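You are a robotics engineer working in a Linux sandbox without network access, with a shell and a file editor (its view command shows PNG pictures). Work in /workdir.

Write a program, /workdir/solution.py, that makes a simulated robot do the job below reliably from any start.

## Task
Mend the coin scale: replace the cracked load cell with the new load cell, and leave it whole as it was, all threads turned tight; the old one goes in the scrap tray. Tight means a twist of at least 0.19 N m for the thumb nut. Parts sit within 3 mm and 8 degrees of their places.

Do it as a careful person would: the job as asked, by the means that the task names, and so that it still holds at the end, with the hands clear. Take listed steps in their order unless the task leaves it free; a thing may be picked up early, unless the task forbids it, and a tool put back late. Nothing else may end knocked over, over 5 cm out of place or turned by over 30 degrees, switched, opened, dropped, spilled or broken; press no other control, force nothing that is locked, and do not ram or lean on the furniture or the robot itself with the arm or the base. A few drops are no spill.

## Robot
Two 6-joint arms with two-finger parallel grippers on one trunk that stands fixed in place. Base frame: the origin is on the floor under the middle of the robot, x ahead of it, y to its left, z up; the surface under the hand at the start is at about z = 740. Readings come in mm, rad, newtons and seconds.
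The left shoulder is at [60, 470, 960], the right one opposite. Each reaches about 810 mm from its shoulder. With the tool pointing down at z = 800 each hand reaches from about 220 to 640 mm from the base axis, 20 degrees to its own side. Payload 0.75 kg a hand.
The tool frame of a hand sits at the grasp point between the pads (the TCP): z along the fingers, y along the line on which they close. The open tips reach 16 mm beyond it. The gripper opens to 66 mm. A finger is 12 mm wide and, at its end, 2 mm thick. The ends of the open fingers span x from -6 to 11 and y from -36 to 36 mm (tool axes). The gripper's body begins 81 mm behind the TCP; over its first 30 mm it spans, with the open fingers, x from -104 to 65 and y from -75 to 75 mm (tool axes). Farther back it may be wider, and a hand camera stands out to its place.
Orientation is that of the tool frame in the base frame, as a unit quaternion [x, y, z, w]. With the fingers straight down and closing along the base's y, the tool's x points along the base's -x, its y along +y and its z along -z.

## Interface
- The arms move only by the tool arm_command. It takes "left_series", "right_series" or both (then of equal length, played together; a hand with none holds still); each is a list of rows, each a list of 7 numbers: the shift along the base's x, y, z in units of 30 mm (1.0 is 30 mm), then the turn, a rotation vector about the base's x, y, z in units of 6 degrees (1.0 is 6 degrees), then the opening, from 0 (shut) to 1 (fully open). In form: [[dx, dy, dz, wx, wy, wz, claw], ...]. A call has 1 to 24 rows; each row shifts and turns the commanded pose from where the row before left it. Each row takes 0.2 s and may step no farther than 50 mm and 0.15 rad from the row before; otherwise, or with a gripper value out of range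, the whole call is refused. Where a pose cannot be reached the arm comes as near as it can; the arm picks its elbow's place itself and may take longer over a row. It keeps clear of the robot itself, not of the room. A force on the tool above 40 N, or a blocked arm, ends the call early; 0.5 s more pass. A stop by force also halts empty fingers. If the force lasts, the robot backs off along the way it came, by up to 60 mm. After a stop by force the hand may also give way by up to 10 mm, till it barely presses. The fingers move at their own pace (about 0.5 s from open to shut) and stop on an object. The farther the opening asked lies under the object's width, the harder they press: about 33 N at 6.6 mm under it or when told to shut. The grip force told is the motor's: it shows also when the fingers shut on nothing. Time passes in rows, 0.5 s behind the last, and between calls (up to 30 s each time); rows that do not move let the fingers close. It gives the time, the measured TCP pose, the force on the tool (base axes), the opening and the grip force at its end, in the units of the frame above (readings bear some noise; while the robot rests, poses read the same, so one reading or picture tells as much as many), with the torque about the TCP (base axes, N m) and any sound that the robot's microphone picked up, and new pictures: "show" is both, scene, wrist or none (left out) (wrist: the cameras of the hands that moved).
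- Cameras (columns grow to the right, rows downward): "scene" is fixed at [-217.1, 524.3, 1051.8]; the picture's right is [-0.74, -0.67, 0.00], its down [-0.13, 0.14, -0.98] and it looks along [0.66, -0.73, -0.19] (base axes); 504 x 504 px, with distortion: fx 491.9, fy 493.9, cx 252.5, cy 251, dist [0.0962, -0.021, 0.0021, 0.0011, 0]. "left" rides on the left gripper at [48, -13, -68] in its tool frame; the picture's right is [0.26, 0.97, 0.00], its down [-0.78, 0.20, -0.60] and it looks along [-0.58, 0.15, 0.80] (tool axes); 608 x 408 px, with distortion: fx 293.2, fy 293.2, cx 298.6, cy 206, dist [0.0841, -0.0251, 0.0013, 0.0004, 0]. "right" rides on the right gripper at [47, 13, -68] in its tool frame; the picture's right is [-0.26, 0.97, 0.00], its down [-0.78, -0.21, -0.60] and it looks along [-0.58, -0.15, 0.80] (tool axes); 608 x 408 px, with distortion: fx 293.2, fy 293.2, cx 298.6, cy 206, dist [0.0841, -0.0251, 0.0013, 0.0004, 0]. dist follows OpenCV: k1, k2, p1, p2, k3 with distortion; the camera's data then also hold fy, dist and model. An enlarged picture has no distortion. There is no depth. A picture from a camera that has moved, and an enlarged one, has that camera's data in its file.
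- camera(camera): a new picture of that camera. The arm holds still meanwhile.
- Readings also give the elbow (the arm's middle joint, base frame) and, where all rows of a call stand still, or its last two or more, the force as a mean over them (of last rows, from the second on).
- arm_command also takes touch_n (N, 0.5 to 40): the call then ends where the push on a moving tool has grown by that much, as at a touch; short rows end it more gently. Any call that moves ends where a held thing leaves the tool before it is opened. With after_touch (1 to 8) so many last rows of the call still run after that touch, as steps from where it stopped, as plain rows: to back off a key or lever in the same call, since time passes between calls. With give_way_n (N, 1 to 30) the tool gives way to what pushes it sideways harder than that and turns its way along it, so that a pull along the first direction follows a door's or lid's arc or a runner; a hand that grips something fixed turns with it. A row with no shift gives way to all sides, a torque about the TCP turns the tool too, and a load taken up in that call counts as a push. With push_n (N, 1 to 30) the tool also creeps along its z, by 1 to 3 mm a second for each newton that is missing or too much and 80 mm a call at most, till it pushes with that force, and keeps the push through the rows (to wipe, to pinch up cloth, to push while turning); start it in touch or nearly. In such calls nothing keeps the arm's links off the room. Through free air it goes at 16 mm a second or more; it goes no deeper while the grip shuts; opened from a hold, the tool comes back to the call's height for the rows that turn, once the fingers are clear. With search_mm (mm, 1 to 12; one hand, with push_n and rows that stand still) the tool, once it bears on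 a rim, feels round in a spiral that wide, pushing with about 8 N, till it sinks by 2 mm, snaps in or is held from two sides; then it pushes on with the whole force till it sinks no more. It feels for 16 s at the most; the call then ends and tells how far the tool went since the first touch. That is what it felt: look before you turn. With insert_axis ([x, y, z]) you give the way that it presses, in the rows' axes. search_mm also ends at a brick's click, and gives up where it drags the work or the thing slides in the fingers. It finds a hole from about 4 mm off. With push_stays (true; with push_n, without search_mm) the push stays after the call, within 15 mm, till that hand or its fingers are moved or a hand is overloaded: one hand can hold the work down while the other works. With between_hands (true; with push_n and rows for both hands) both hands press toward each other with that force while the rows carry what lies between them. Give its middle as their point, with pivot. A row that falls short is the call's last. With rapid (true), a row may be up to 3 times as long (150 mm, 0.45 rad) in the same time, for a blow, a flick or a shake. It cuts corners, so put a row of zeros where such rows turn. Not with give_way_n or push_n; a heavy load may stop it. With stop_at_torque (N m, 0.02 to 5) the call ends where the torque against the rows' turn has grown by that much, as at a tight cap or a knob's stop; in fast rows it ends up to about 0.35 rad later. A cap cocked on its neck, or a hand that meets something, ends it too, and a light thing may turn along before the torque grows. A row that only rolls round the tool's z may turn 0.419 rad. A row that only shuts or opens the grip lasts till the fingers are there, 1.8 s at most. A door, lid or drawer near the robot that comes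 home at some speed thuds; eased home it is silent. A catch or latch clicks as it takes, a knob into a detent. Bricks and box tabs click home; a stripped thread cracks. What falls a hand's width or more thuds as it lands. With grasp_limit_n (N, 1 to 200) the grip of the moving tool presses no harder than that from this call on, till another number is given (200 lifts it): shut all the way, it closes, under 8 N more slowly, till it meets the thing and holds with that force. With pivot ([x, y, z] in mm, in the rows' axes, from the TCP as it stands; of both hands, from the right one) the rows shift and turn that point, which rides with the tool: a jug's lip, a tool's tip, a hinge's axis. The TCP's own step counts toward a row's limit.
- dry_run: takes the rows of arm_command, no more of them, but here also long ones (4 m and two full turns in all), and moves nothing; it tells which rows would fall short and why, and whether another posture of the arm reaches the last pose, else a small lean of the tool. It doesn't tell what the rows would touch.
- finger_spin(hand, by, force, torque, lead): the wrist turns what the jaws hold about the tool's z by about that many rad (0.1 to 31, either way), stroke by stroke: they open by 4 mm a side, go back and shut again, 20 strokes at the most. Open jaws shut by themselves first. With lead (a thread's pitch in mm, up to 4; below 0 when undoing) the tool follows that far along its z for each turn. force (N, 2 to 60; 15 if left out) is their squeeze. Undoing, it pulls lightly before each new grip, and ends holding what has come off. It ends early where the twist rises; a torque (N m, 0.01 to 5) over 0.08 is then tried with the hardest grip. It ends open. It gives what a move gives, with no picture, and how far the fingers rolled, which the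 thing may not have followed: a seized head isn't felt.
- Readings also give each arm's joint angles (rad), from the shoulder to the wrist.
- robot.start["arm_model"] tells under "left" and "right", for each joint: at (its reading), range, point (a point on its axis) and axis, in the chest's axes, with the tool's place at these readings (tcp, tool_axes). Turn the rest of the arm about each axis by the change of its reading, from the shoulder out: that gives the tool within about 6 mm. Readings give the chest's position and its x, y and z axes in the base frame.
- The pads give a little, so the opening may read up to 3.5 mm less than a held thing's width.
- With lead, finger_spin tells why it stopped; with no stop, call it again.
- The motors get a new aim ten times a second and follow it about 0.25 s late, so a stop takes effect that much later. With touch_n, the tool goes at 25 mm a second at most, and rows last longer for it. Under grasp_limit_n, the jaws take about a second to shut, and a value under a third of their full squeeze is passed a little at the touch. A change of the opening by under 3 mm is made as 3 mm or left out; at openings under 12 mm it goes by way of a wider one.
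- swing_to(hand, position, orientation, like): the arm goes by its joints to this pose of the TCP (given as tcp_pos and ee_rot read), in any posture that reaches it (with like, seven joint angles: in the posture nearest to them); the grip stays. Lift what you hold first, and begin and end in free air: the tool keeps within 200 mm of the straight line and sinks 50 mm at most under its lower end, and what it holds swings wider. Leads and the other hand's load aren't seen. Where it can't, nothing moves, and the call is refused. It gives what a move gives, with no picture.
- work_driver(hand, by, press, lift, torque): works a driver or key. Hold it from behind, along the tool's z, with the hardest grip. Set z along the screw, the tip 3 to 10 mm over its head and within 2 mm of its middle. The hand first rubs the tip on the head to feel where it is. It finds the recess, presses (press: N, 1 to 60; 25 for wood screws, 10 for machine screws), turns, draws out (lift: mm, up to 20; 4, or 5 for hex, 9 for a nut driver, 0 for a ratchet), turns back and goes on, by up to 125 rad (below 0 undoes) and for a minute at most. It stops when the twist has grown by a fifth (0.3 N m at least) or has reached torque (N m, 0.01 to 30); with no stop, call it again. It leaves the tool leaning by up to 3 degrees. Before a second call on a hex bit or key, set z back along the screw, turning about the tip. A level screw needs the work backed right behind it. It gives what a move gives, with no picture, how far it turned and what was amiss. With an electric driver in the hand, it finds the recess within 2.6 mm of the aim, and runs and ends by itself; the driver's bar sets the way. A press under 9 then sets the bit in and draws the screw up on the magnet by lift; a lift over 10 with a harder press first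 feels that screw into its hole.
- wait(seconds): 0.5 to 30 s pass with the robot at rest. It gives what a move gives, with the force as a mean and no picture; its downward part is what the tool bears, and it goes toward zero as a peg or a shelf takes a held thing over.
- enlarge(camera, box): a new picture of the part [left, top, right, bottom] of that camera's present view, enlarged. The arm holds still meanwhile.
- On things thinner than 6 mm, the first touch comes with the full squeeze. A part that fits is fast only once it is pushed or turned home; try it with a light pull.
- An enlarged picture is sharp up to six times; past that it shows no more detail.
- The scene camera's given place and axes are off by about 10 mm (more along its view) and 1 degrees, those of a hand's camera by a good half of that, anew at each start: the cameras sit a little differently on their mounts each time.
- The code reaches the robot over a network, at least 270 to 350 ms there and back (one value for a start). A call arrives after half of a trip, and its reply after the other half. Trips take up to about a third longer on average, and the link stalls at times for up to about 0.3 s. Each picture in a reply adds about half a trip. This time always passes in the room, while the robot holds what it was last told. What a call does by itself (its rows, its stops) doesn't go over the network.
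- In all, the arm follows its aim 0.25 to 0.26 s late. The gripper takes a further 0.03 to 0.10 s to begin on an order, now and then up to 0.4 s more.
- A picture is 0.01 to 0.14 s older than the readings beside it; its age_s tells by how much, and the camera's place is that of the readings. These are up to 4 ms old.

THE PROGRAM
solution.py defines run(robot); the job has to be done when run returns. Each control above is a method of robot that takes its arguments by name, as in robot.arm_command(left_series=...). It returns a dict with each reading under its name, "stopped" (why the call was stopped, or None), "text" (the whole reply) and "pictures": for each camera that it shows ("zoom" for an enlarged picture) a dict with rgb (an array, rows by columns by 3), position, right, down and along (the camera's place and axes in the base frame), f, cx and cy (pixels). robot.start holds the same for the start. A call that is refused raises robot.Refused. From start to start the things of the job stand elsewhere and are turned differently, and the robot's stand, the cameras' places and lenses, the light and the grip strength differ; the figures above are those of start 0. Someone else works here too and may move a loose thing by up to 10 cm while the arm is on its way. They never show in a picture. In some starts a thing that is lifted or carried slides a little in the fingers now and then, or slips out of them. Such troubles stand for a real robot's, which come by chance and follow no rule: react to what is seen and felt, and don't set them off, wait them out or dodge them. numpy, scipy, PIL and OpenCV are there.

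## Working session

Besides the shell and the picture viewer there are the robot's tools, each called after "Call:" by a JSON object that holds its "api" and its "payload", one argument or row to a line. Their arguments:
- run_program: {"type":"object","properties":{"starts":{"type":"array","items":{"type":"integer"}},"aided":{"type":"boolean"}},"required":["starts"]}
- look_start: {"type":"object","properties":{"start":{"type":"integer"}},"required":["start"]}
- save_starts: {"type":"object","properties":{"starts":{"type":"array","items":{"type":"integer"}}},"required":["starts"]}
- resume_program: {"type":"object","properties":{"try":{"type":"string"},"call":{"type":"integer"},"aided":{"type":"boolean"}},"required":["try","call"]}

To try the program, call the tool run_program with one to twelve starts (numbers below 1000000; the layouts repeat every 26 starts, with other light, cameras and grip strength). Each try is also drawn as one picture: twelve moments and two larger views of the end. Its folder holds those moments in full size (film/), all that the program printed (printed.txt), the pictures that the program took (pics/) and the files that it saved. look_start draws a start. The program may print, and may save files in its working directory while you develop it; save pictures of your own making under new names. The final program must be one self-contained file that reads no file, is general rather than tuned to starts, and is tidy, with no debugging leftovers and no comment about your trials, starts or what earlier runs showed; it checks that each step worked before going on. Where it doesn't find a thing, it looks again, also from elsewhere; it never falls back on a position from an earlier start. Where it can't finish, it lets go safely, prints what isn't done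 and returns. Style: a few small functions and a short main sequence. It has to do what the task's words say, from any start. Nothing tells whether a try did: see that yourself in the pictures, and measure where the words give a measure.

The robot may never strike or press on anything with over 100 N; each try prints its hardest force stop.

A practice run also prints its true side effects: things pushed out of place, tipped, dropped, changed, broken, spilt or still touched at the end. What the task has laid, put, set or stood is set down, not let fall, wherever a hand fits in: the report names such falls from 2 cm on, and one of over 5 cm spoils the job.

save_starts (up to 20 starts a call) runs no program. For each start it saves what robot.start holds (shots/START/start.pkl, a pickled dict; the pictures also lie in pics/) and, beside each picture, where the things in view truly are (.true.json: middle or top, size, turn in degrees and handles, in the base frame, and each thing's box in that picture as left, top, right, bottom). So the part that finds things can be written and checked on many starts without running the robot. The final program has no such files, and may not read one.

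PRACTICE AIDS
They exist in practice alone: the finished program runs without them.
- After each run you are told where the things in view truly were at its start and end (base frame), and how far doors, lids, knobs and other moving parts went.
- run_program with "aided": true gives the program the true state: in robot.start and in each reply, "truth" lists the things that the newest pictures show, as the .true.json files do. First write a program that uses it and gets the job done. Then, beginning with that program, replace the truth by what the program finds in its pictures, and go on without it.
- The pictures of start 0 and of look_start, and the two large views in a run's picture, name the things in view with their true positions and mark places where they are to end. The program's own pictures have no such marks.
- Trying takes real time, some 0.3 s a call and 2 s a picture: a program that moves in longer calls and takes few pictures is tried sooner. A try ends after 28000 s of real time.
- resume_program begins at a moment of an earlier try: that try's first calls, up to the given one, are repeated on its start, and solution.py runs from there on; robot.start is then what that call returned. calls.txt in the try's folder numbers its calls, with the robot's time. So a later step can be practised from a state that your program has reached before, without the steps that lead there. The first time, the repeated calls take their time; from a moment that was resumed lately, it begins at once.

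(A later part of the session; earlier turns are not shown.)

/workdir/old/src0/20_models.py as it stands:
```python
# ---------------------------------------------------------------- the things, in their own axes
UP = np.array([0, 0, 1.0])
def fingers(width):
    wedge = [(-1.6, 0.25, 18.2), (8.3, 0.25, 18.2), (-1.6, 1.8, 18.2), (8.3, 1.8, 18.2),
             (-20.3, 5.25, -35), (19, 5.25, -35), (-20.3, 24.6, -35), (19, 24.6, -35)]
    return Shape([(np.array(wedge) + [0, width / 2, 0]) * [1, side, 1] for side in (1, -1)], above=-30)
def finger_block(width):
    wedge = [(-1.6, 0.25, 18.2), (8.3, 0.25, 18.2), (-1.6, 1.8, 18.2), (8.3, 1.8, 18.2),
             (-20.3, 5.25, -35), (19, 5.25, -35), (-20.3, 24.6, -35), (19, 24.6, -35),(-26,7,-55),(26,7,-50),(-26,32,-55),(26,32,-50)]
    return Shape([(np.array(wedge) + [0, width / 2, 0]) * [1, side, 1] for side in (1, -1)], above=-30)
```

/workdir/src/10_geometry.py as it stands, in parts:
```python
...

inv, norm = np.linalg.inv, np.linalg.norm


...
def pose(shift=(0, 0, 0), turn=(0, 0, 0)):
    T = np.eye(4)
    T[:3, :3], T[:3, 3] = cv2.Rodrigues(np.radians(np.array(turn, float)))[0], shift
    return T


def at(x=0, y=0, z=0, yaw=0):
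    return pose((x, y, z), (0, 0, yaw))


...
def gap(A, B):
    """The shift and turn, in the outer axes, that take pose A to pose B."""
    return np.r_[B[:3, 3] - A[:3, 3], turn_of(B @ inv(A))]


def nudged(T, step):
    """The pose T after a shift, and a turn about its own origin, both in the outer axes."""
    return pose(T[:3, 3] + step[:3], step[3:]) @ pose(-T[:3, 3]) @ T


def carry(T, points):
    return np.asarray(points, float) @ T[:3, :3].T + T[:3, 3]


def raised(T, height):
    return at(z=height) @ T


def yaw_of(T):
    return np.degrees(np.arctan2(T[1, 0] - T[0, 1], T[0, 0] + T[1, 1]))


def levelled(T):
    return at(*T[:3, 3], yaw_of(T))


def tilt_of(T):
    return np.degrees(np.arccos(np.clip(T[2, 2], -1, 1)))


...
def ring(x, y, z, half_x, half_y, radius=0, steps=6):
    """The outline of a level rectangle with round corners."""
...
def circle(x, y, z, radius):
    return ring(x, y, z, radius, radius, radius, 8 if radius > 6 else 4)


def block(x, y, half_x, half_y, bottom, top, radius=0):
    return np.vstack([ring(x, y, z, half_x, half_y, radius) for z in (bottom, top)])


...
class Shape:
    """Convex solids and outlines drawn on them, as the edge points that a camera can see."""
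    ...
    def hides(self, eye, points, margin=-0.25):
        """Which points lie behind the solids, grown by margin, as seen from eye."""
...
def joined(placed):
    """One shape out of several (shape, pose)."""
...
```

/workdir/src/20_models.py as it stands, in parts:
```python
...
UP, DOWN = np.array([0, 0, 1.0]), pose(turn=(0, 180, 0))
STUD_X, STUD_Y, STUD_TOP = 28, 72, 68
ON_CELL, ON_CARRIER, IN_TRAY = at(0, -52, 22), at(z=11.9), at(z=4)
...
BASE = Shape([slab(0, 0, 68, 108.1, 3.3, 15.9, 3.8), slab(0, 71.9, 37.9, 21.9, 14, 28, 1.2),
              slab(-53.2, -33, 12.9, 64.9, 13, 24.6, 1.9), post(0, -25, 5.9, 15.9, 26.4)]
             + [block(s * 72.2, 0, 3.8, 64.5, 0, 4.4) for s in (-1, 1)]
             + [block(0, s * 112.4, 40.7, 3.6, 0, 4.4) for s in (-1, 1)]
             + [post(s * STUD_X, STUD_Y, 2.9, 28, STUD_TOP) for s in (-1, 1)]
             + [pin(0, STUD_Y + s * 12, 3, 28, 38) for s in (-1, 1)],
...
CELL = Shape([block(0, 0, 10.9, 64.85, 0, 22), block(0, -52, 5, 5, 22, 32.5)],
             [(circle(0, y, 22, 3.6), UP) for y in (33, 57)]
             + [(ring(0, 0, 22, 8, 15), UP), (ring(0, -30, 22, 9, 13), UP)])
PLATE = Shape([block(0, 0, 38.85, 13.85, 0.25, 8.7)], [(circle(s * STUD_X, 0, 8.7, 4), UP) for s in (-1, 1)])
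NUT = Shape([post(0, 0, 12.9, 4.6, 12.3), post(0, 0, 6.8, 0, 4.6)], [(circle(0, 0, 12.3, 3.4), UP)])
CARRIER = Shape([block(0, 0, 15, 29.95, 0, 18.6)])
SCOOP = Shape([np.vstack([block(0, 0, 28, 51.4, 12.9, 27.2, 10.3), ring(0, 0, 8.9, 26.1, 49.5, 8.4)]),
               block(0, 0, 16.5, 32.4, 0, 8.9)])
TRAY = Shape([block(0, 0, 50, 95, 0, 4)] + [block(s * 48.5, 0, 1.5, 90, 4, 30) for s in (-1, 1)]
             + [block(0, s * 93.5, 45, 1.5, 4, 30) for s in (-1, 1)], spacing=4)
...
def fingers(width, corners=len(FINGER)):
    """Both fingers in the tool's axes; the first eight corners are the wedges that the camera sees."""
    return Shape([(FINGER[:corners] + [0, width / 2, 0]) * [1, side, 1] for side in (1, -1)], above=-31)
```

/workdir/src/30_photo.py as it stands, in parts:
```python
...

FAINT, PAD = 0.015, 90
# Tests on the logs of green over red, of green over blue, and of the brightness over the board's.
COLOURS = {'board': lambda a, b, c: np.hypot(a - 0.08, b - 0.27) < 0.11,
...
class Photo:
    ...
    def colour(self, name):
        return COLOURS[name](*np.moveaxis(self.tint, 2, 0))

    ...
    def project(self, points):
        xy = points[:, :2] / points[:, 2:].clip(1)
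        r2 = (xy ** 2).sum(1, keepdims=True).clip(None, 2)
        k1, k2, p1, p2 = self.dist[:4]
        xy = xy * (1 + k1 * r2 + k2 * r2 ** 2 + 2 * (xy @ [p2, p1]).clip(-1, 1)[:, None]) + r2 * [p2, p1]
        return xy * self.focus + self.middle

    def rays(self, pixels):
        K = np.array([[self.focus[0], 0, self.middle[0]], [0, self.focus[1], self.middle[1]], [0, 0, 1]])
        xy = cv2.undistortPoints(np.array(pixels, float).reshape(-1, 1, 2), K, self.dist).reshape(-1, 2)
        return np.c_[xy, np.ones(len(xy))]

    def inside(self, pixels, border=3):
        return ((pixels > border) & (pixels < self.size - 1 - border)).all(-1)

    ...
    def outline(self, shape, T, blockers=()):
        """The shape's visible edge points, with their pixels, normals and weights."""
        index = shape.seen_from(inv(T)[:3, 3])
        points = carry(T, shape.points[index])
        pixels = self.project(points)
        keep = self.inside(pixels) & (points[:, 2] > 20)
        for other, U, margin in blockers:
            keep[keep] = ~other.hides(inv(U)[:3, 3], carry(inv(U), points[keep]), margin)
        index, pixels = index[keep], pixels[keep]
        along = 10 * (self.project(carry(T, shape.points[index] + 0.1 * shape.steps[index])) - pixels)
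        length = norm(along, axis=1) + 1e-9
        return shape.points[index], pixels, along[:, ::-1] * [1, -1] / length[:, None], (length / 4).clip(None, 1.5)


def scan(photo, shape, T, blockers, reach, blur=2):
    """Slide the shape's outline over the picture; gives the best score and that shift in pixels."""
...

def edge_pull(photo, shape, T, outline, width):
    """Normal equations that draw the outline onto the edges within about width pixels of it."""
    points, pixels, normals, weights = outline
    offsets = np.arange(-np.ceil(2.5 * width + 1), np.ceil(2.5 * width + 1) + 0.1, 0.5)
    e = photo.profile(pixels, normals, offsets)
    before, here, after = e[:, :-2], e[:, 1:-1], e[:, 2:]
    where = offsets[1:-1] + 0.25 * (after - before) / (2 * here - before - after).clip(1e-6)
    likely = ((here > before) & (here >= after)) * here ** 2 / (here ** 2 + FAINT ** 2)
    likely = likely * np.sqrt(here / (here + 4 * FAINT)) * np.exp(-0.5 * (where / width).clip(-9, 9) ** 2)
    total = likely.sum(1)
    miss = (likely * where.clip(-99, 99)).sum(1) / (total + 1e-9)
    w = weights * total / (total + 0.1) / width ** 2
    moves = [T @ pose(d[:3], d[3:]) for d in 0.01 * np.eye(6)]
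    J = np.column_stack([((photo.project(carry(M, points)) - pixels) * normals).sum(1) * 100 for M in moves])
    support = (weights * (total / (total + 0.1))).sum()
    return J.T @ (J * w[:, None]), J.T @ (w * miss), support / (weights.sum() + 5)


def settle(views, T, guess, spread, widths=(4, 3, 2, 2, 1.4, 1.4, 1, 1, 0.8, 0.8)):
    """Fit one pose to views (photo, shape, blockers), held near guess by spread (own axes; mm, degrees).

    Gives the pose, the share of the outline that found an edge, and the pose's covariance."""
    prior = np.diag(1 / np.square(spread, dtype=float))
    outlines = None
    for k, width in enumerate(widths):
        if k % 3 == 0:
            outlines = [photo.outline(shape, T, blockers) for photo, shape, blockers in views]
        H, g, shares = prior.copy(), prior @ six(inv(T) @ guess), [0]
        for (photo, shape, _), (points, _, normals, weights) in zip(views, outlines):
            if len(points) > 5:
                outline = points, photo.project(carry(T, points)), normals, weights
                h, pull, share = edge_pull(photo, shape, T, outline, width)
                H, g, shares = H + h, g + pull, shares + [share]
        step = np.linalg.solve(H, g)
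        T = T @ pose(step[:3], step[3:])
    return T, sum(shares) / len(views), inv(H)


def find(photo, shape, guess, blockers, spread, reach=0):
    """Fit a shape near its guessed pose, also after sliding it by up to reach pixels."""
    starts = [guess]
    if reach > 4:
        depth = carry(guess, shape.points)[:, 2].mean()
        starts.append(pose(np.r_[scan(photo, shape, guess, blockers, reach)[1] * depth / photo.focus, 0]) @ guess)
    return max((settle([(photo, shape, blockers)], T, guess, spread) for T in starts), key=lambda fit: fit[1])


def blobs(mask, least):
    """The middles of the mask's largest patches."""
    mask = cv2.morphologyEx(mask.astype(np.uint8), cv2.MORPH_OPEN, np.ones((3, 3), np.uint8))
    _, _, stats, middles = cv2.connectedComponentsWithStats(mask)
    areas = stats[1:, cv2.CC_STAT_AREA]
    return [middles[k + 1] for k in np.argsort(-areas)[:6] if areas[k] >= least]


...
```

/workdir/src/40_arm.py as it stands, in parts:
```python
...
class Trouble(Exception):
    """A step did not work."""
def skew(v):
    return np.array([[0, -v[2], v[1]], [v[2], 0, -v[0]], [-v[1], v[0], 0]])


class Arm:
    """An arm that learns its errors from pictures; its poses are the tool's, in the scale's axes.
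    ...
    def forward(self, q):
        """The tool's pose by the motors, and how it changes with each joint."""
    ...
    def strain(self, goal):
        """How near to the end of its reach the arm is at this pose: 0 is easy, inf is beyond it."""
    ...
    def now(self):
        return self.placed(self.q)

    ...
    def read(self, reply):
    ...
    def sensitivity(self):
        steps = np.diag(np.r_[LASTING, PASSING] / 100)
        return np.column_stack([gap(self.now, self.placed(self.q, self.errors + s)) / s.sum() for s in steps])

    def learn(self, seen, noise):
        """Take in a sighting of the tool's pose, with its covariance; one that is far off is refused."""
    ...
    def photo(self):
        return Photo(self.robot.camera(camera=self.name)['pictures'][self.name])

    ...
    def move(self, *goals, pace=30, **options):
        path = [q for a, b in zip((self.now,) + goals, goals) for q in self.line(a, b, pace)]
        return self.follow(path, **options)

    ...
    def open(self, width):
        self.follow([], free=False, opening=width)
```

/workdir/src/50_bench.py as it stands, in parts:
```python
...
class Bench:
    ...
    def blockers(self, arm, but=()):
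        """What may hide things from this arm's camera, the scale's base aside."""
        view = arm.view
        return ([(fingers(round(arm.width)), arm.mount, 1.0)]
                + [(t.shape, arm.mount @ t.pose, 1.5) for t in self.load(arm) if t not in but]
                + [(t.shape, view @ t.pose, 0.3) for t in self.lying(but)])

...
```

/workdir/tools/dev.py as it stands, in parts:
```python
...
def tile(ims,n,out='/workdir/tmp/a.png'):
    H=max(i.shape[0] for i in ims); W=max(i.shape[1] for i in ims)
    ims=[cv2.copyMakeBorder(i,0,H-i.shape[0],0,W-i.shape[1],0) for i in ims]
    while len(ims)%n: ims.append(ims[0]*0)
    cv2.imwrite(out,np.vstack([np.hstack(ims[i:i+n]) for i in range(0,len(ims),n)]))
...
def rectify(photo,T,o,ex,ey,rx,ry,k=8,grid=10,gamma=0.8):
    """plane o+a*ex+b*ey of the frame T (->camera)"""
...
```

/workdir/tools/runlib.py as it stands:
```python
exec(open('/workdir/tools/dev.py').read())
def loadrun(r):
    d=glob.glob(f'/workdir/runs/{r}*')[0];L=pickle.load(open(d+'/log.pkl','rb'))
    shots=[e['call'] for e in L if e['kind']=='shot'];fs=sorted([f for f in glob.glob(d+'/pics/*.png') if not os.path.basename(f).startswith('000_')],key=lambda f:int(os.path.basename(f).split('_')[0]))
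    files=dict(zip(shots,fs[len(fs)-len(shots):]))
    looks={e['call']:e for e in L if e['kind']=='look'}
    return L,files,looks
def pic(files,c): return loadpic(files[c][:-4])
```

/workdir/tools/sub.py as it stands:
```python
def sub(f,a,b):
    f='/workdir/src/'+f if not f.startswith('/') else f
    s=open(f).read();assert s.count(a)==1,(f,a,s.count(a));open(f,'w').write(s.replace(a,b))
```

```bash
cd /workdir; cp -r src old/src_c; python3 - <<'E'
exec(open('tools/sub.py').read())
# models
sub('20_models.py','''PLATE = Shape([block(0, 0, 38.85, 13.85, 0.25, 8.7)], [(circle(s * STUD_X, 0, 8.7, 4), UP) for s in (-1, 1)])''',
'''PLATE = Shape([block(0, 0, 13.85, 38.85, 0.25, 8.7)],
              [(circle(0, y, z, 4), n) for y in (-STUD_X, STUD_X) for z, n in ((8.7, UP), (0.25, -UP))])''')
sub('20_models.py','''[(circle(0, 0, 12.3, 3.4), UP)])''','''
            [(circle(0, 0, 12.3, 3.4), UP), (circle(0, 0, 0, 3.4), -UP)])''')
sub('20_models.py','''CARRIER = Shape([block(0, 0, 15, 29.95, 0, 18.6)])''','''CARRIER = Shape([block(0, 0, 15, 29.95, 0, 18.6)], [(ring(0, 0, 0, 5.8, 5.8), -UP)])''')
sub('20_models.py',', \n',',\n')
# photo
sub('30_photo.py','''def settle(views, T, guess, spread, widths=(4, 3, 2, 2, 1.4, 1.4, 1, 1, 0.8, 0.8)):
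    """Fit one pose to views (photo, shape, blockers), held near guess by spread (own axes; mm, degrees).
''','''def settle(views, T, guess, spread, widths=(4, 3, 2, 2, 1.4, 1.4, 1, 1, 0.8, 0.8)):
    """Fit one pose to views (photo, shape, blockers, to the camera's axes), held near guess by spread (own axes).
''')
sub('30_photo.py','''outlines = [photo.outline(shape, T, blockers) for photo, shape, blockers in views]''','''outlines = [photo.outline(shape, V @ T, blockers) for photo, shape, blockers, V in views]''')
sub('30_photo.py','''for (photo, shape, _), (points, _, normals, weights) in zip(views, outlines):''','''for (photo, _, _, V), (points, _, normals, weights) in zip(views, outlines):''')
sub('30_photo.py','''photo.project(carry(T, points)), normals, weights
                h, pull, share = edge_pull(photo, shape, T, outline, width)''','''photo.project(carry(V @ T, points)), normals, weights
                h, pull, share = edge_pull(photo, V @ T, outline, width)''')
sub('30_photo.py','def edge_pull(photo, shape, T, outline, width):','def edge_pull(photo, T, outline, width):')
sub('30_photo.py','''settle([(photo, shape, blockers)], T, guess, spread) for T in starts), key=lambda fit: fit[1])''','''settle([(photo, shape, blockers, SAME)], T, guess, spread) for T in starts), key=lambda fit: fit[1])''')
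sub('10_geometry.py','''inv, norm = np.linalg.inv, np.linalg.norm
''','''inv, norm, SAME = np.linalg.inv, np.linalg.norm, np.eye(4)
''')
s=open('src/30_photo.py').read()
s=s[:s.index('def blobs(')]+'''def blobs(mask, near, count=6):
    """The middles of the mask's patches, large ones in parts, from the pixel near outward."""
    mask = cv2.morphologyEx(mask.astype(np.uint8), cv2.MORPH_OPEN, np.ones((3, 3), np.uint8))
    pixels, middles = np.argwhere(mask)[:, ::-1], []
    while len(pixels) and len(middles) < count:
        patch = norm(pixels - pixels[norm(pixels - near, axis=1).argmin()], axis=1) < 70
        middles += [pixels[patch].mean(0)] * int(patch.sum() > 30)
        pixels = pixels[~patch]
    return middles


def hidden(points, blockers):
    """Which points, in the camera's axes, lie behind one of the blockers (shape, pose, margin)."""
    behind = points[:, 2] < 20
    for shape, T, margin in blockers:
        behind |= shape.hides(inv(T)[:3, 3], carry(inv(T), points), margin)
    return behind


def hunt(photo, view, shape, anchor, pixels, blockers, spread, rests=(SAME,)):
    """Fits of a shape whose point anchor shows near one of the pixels, in one of its rests and with any yaw.

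    The first of the blockers are the fingers; on the others it may lie."""
    camera, tries, heights = inv(view), [], np.arange(64, -1, -4)
    for pixel, rest in product(pixels, rests):
        ray, point, scores = photo.rays([pixel])[0], carry(rest, anchor), []
        slope = camera[2, :3] @ ray
        if slope > -0.3:
            continue
        floor = (heights * hidden(np.outer((heights - camera[2, 3]) / slope, ray), blockers[1:])).max()
        depth = (floor + point[2] - camera[2, 3]) / slope
        for yaw in range(0, 360, 9):
            T = view @ at(*carry(camera, depth * ray), yaw) @ pose(-point) @ rest
            score, shift = scan(photo, shape, T, blockers[:1], 26, 3)
            scores.append((score, pose(np.r_[shift * depth / photo.focus, 0]) @ T))
        tries += sorted(scores, key=lambda t: -t[0])[:3]
    best = [T for _, T in sorted(tries, key=lambda t: -t[0])[:5 + len(rests)]]
    return sorted((settle([(photo, shape, blockers, SAME)], T, T, spread, WIDE) for T in best), key=lambda fit: -fit[1])
'''
s=s.replace('FAINT, PAD = 0.015, 90\n','FAINT, PAD, WIDE = 0.015, 90, (8, 6, 4, 3, 2, 2, 1.4, 1, 1)\n')
s=s.replace('''        for other, U, margin in blockers:
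            keep[keep] = ~other.hides(inv(U)[:3, 3], carry(inv(U), points[keep]), margin)
''','''        keep[keep] = ~hidden(points[keep], blockers)
''').replace("keep = self.inside(pixels) & (points[:, 2] > 20)","keep = self.inside(pixels)")
open('src/30_photo.py','w').write(s)
E
K=2 N=2 RAW=1 python3 tools/show.py 019_start2 46 57
```

```text
(no output)
```

View /workdir/tmp/a.png

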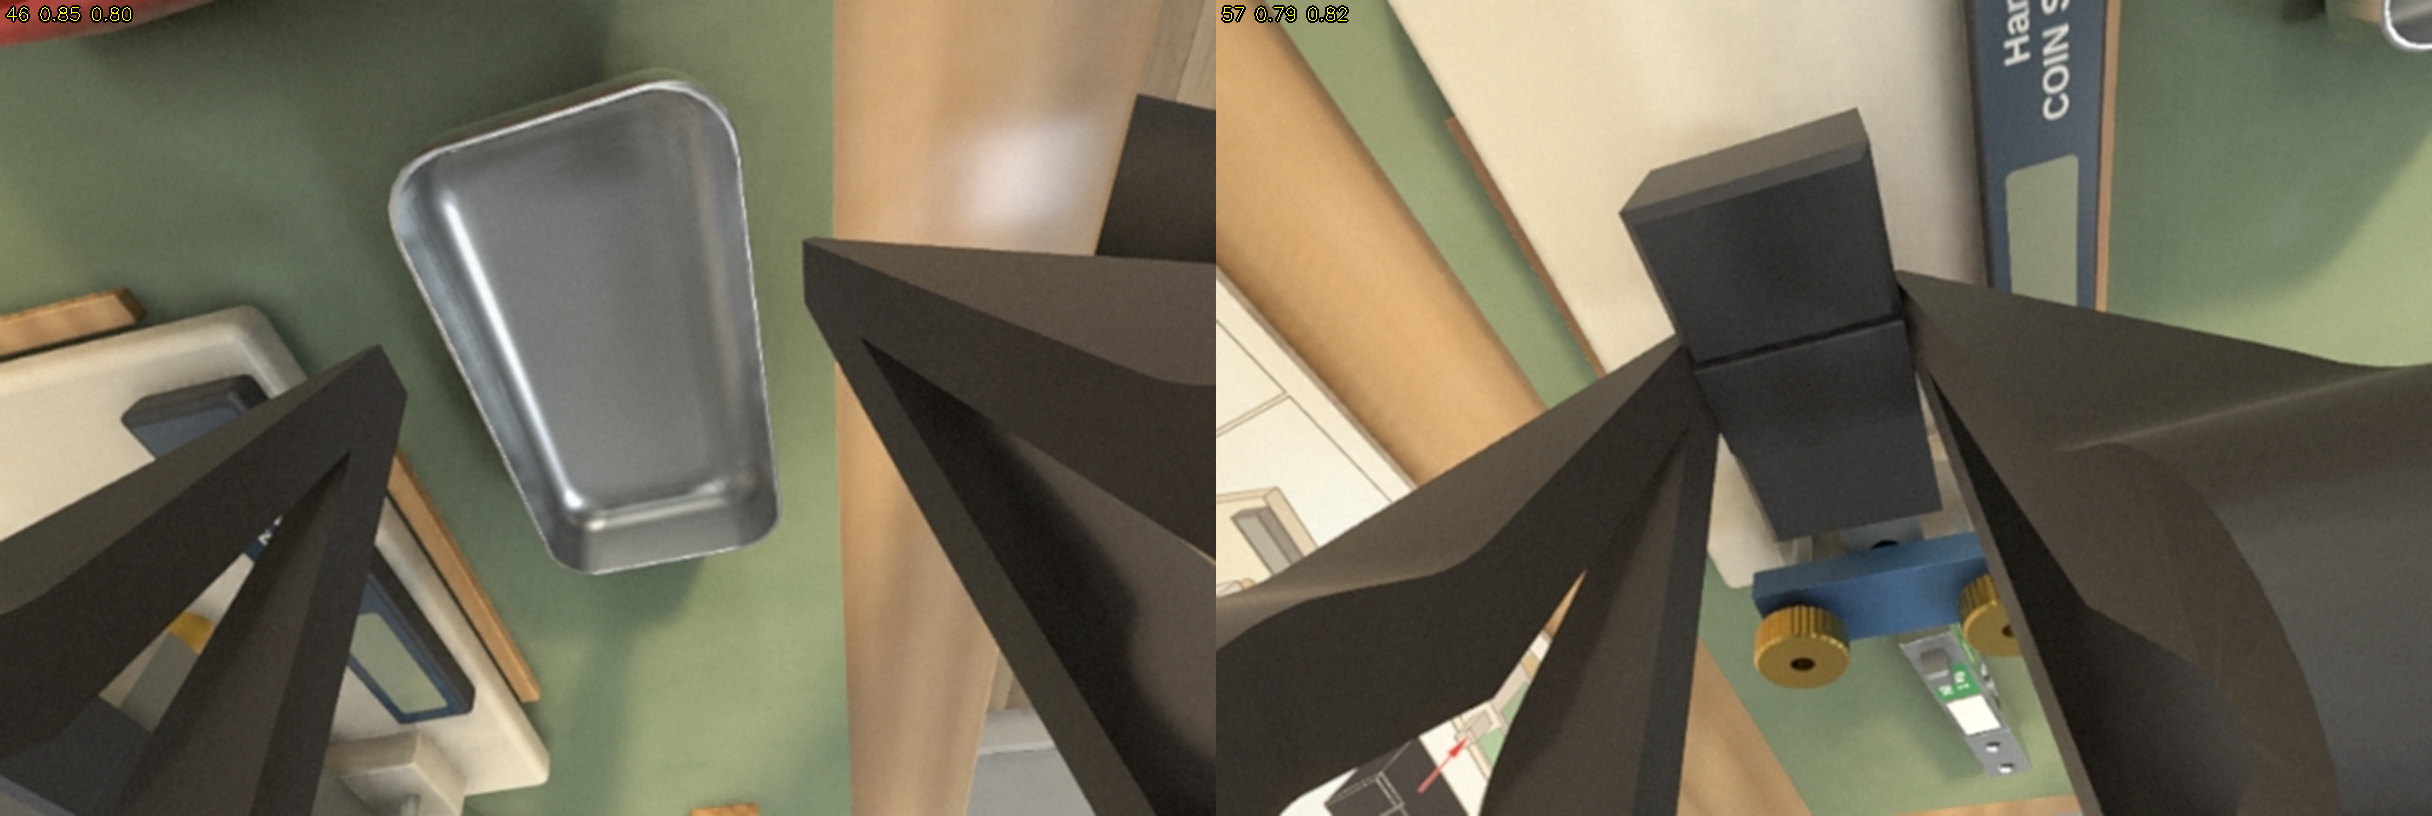

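```bash
cd /workdir; cat > src/50_bench.py <<'E'
# ---------------------------------------------------------------- what lies on the bench

# How far a fit may stray from what is expected (mm, degrees): in the tool's axes for a held thing, else level.
HELD, SLID = (2.5, 0.4, 2.5, 0.6, 2, 0.6), (10, 0.5, 10, 1, 15, 1)
ON_STUD, SEATED = (0.4, 0.4, 4, 0.5, 0.5, 0.1), (0.8, 0.8, 1.5, 0.7, 0.5, 1.2)
# The turns after which a thing rests on the board.
UPRIGHT, TOPPLED, ON_END = [(0, 0, 0)], [(0, 180, 0), (0, 90, 0), (0, -90, 0)], [(90, 0, 0), (-90, 0, 0)]
HALF_TURN, ALL_ROUND = [(0, 0, 0), (0, 0, 180)], [(0, 0, a) for a in range(0, 360, 30)]


class Thing:
    """A loose thing, long along its y; its pose is in the scale's axes, or in the tool's while an arm holds it.

    Its mark has its colour, and it looks the same after the turns in twins. It is gripped at one of its
    holds (cost, yaw, y) with the fingertips at the height low, and slides by depth onto its seat."""

    def __init__(self, name, shape, size, colour, mark, twins, holds=(), low=0, depth=0, seat=None):
        self.name, self.shape, self.size, self.colour, self.mark = name, shape, np.array(size), colour, mark
        self.holds, self.low, self.depth, self.width, self.holder = holds, low, depth, size[0], None
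        self.seat, self.pose, self.seated, self.lost = seat, SAME if seat is None else seat, seat is not None, seat is None
        self.middle = at(z=size[2] / 2)
        self.twins = [self.middle @ pose(turn=turn) @ inv(self.middle) for turn in twins]

    def resting(self, turns):
        """Its poses on the board after these turns."""
        return [at(z=np.abs(T[2, :3]) @ self.size / 2) @ T @ inv(self.middle) for T in (pose(turn=t) for t in turns)]

    def face(self, direction):
        """The normal of its face that is nearest to a direction, both in its own axes."""
        normal = direction * (np.abs(direction) == np.abs(direction).max())
        normal = direction * [1, 1, 0] if self.shape is NUT and not normal[2] else normal
        return normal / norm(normal)

    def slant(self, axis):
        """The turn, in the outer axes, that would set one of its faces square to that axis."""
        turn = np.cross(self.pose[:3, :3] @ self.face(self.pose[axis, :3]), SAME[axis, :3])
        return np.degrees(turn) / np.sinc(norm(turn) / np.pi)

    def squared(self):
        """Its pose in the hand, put right so that it lies flat against both pads."""
        T = self.pose @ self.middle
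        return nudged(T, np.r_[0, -T[1, 3], 0, self.slant(1)]) @ inv(self.middle)

    def looks_right(self, photo, T, blockers):
        """Whether its mark has its colour in the picture, as far as it shows and has no glare."""
        facing = ~self.shape.hides(inv(T)[:3, 3], self.mark)
        points = carry(T, self.mark[facing] if facing.sum() > 4 else self.mark)
        pixels = photo.project(points)
        u, v = pixels[photo.inside(pixels) & ~hidden(points, blockers)].round().astype(int).T
        return len(u) < 4 or (photo.colour(self.colour)[v, u] | (photo.rgb[v, u, 1] > 235)).mean() > 0.35


def upright(x, y, z, yaw=0, lean=0):
    """A tool pose whose camera looks along yaw, with the fingers leaning that way."""
    return at(x, y, z, yaw) @ pose(turn=(0, -lean, 0)) @ DOWN


class Bench:
    CELLS = np.stack(np.meshgrid(np.arange(-188, 100, 4.0), np.arange(-368, 370, 4.0), [0], indexing='ij'), -1)[:, :, 0]

    def __init__(self, robot):
        self.arms = [Arm(robot, 'left'), Arm(robot, 'right')]
        self.free = np.zeros(self.CELLS.shape[:2], bool)
        cell = LABELS, UPRIGHT, [(0, -90, 22), (0.4, 90, 22), (0.7, -90, 8), (1.1, 90, 8)], 5, 10, at(0, 27, 28)
        self.old = Thing('cracked load cell', CELL, (22, 130, 22), 'red', *cell)
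        self.new = Thing('new load cell', CELL, (22, 130, 22), 'green', *cell[:-1])
        self.plate = Thing('clamp plate', PLATE, (28, 78, 9), 'blue', ring(0, 0, 9, 10, 12, 8),
                           HALF_TURN + [(180, 0, 0), (0, 180, 0)], [(0, 90, 0), (0, -90, 0)], 2.5, 18, at(0, STUD_Y, 50, 90))
        self.nuts = [Thing('thumb nut', NUT, (26, 26, 12.3), 'brass', circle(0, 0, 12.4, 9), ALL_ROUND,
                           [(0, a, 0) for _, _, a in ALL_ROUND], 3.5, 3, at(x, STUD_Y, 58.8)) for x in (-STUD_X, STUD_X)]
        self.carrier = Thing('scoop carrier', CARRIER, (30, 60, 18.6), 'black', ring(0, 0, 19, 10, 24, 9), HALF_TURN,
                             [(0, 90, 0), (0, -90, 0)], 5, 11, self.old.seat @ ON_CELL)
        self.scoop = Thing('coin scoop', SCOOP, (56, 103, 27.2), 'grey', ring(0, 0, 24, 14, 30, 12), HALF_TURN,
                           [(0, 90, -20), (0, -90, 20)], 13, 8, self.carrier.seat @ ON_CARRIER)
        self.tray = Thing('scrap tray', TRAY, (100, 190, 30), 'red', ring(0, 0, 28, 36, 80, 30), HALF_TURN)
        self.things = [self.old, self.new, self.plate, *self.nuts, self.carrier, self.scoop, self.tray]

    def lying(self, but=()):
        return [t for t in self.things if not t.lost and not t.holder and t not in but]

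    def load(self, arm):
        return [t for t in self.things if t.holder is arm]

    def blockers(self, arm, but=(), base=True):
        """What may hide things from this arm's camera, the fingers first."""
        view = arm.view
        return ([(fingers(round(arm.width)), arm.mount, 1.0)] + [(BASE, view, -1)] * base
                + [(t.shape, arm.mount @ t.pose, 1.5) for t in self.load(arm) if t not in but]
                + [(t.shape, view @ t.pose, 0.3) for t in self.lying(but)])

    def scale(self):
        return joined([(BASE, SAME)] + [(t.shape, t.pose) for t in self.things if t.seated])

    def sight_scale(self, arm, photo, start=None):
        """Correct the arm's errors by the scale as the picture shows it."""
        lever, H = np.eye(6), arm.sensitivity()
        lever[:3, 3:] = -np.radians(skew(arm.now[:3, 3]))
        doubt = np.sqrt(np.diag(inv(lever) @ H @ arm.doubt @ H.T @ inv(lever).T))
        T, share, cover = find(photo, self.scale(), arm.view if start is None else start,
                               self.blockers(arm, [t for t in self.things if t.seated], False),
                               3 * doubt + [2, 2, 2, 0.5, 0.5, 0.5], 8 + 6 * norm(doubt[:3]))
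        noise = 9 * lever @ cover @ lever.T + np.diag(np.square([0.1, 0.1, 0.1, 0.05, 0.05, 0.05]))
        return share > 0.5 and arm.learn(inv(T) @ arm.mount, noise)

    def jolt(self, by):
        """Allow for the board having been pushed by about that much."""
        for arm in self.arms:
            arm.doubt[[6, 7, 11], [6, 7, 11]] += np.square([by, by, by / 4])

    def chart(self, arm, photo):
        """Note which of the board's cells the picture shows bare."""
        points = carry(arm.view, self.CELLS.reshape(-1, 3))
        pixels = photo.project(points)
        index = np.flatnonzero(photo.inside(pixels) & (points[:, 2] > 0.4 * norm(points, axis=1)) & (points[:, 2] < 400))
        u, v = pixels[index].round().astype(int).T
        shown = ~photo.cover(self.blockers(arm))[v, u]
        self.free.flat[index[shown]] = photo.colour('board')[v, u][shown]

    def look(self, arm):
        photo = arm.photo()
        self.sight_scale(arm, photo)
        self.chart(arm, photo)
        return photo

    def spot(self, arm, photo, thing, guess, spread, reach=0):
        """Fit a thing near its guessed pose; tells whether it is there."""
        view, frame = (arm.mount, SAME) if thing.holder else (arm.view, levelled(guess @ thing.middle))
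        own, blockers = inv(frame) @ guess, self.blockers(arm, [thing])
        T, share, _ = find(photo, joined([(thing.shape, own)]), view @ frame, blockers, spread, reach)
        if share < 0.5 or not thing.looks_right(photo, T @ own, blockers):
            return False
        thing.pose = inv(view) @ T @ own
        return True

    def spot_lying(self, arm, photo, thing):
        """Fit a thing where it was last known to lie, level unless it leans; one that is not there is lost."""
        frame = levelled(thing.pose @ thing.middle)
        slant = thing.slant(2) @ frame[:3, :3]
        leans = np.abs(slant) > 2.5
        guess = frame @ pose(turn=slant * ~leans) @ inv(frame) @ thing.pose
        if not self.spot(arm, photo, thing, guess, np.r_[8, 8, 2, 0.6 + 2.4 * leans[:2], 8], 30):
            self.lose(thing)

    @staticmethod
    def lose(thing):
        thing.pose = thing.holder.now @ thing.pose if thing.holder else thing.pose
        thing.holder, thing.seated, thing.lost = None, False, True
        raise Trouble(f'the {thing.name} is not where it was')

    def sight(self, arm):
        """A new picture, with what it takes to search it later."""
        return self.look(arm), self.blockers(arm), arm.view


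def evidence(thing, P, sight):
    """How much a picture speaks for a thing being at the pose P: edges found count for it, missing ones against."""
    photo, blockers, view = sight
    T, share, _ = settle([(photo, thing.shape, blockers, SAME)], view @ P, view @ P, [0.7] * 6, (3, 2, 1.4, 1, 1))
    length = photo.outline(thing.shape, T, blockers)[3].sum() / photo.outline(thing.shape, T)[3].sum().clip(1)
    return (min(share, 1 if thing.looks_right(photo, T, blockers) else 0.3) - 0.45) * length, share


def discover(thing, sights, rests):
    """Search the pictures for a lost thing, and take the pose that agrees best with all of them."""
    views, poses = [(photo, thing.shape, blockers, view) for photo, blockers, view in sights], []
    for photo, blockers, view in sights:
        others = [b for b in blockers if b[0] is not BASE and (b[0] is not TRAY or thing.colour == 'red')]
        pixels = blobs(photo.colour(thing.colour) & ~photo.cover(others), photo.project(carry(view @ thing.pose, [(0, 0, 0)])))
        spread = (20, 20, 5, 3, 1, 15) if len(rests) == 1 else [12] * 6
        fits = hunt(photo, view, thing.shape, thing.mark.mean(0), pixels, blockers, spread, rests)
        poses += [inv(view) @ T for T, share, _ in fits if share > 0.5 and thing.looks_right(photo, T, blockers)][:8]
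    poses = [settle(views, P, P, spread, WIDE[1:-2])[0] for P in poses]
    merits = [sum(evidence(thing, P, sight)[0] for sight in sights) for P in poses]
    if max(merits, default=0) > 0.2:
        P = poses[np.argmax(merits)]
        if thing.shape is NUT:
            P = P @ at(yaw=np.degrees(np.arctan2(-P[2, 0], P[2, 1])))
        thing.pose = min((P @ twin for twin in thing.twins), key=lambda T: tilt_of(T) + norm(gap(thing.pose, T)[3:]) / 4)
        thing.lost = False


# ---------------------------------------------------------------- getting to know the bench

def rest(arm):
    """Take the hand up and out of the other one's way."""
    goal = arm.base @ upright(270, 450 * arm.side, 970, -30 * arm.side)
    if norm(gap(arm.now, goal)[:3]) > 60:
        arm.move(raised(arm.now, max(0, 130 - arm.now[2, 3])), goal, pace=40)


def calibrate_camera(arm):
    """Find the camera's true place on the hand from the fingers in its pictures."""
    views = []
    for width in (15, 40, 66):
        arm.open(width)
        photo = arm.photo()
        views.append((photo, fingers(arm.width, 8), (), SAME))
    told, fits = inv(photo.told) @ arm.forward(arm.q)[0], []
    for depth in range(-24, 25, 6):
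        T = at(z=depth) @ told
        shift = scan(*views[-1][:2], T, (), 60, 3)[1]
        T = pose(np.r_[shift * (97 + depth) / photo.focus, 0]) @ T
        fits.append(settle(views, T, told, (6, 6, 6, 0.5, 0.5, 0.5), WIDE))
    T, share, _ = max(fits, key=lambda fit: fit[1])
    if share > 0.5:
        arm.mount = T
    return share > 0.5


def find_scale(bench, arm):
    """Look for the scale by its blue plate, and move the arm's axes to it."""
    photo = arm.photo()
    blockers = [(fingers(66), arm.mount, 1.0)]
    pixels = blobs(photo.colour('blue') & ~photo.cover(blockers), photo.middle, 10)
    for T, share, _ in hunt(photo, arm.view, bench.scale(), np.array([0, STUD_Y, 57]), pixels, blockers,
                            (30, 30, 30, 6, 6, 10))[:1]:
        if share > 0.6:
            found = inv(arm.view) @ T
            arm.base = inv(at(*found[:2, 3], 0, yaw_of(found))) @ arm.base
            return bench.sight_scale(arm, photo, T)
    return False


def get_bearings(bench, arm):
    calibrated = False
    for x, y, yaw in ((370, 120, -40), (390, 20, 0), (370, 200, -10), (400, 40, -70), (300, 100, -20)):
        arm.move(arm.base @ upright(x, y * arm.side, 970, yaw * arm.side, 5))
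        calibrated = calibrated or calibrate_camera(arm)
        if calibrated and find_scale(bench, arm):
            return
    raise Trouble(f'the {arm.name} camera did not find the scale')


def viewpoints(arm):
    """Poses from which this arm's camera sees its side of the board."""
    poses = [upright(x, y * arm.side, z, yaw * arm.side, lean) for x, y, z, yaw, lean in (
        (-120, 20, 190, 0, -10), (-60, 90, 150, -60, 10), (10, 200, 180, -100, -10), (-30, 230, 220, -30, -10),
        (-140, 220, 230, 0, -10))]
    return [T for T in poses if arm.strain(T) < np.inf]


def survey(bench):
    """Let each arm learn its errors, chart the board, and look out for the new cell and the tray."""
    for arm in bench.arms:
        arm.base = at(z=-749)
        rest(arm)
    for arm in bench.arms[::-1]:
        get_bearings(bench, arm)
        sights = []
        for T in viewpoints(arm):
            arm.move(T)
            sights.append(bench.sight(arm))
        rest(arm)
        for thing in (bench.new, bench.tray):
            if thing.lost:
                discover(thing, sights, [SAME])
E
python3 - <<'E'
exec(open('/workdir/tools/sub.py').read())
sub('20_models.py','''PLATE = Shape(''','''LABELS = np.array([(x, y, 22) for x, y in product((-6, 0, 6), range(-41, -17, 3))]
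                  + [(x, y, z) for x, y, z in product((-10.9, 10.9), range(-41, -17, 3), (5, 11, 17))])
PLATE = Shape(''')
E
cat > tmp/lab.py <<'E'
exec(open('/workdir/tools/runlib.py').read())
ims=[]
for run,c,name in (('019_start6',147,'cracked load cell'),('019_start6',147,'new load cell'),('019_start13',211,'new load cell'),('019_start13',239,'new load cell')):
    L,files,looks=loadrun(run+'/../'+run if 0 else run);lk=looks[c];ph=pic(files,c);P=[t[1] for t in lk['things'] if t[0]==name][0];T=lk['view']@P
    eye=inv(T)[:3,3];s=np.sign(eye[0])
    ims+=[rectify(ph,T,(0,0,22),Y,X,(-70,70),(-14,14),6),rectify(ph,T,(s*10.9,0,0),Y,Z,(-70,70),(-3,25),6)]
tile(ims,2)
E
python3 tmp/lab.py
```

```text
(no output)
```

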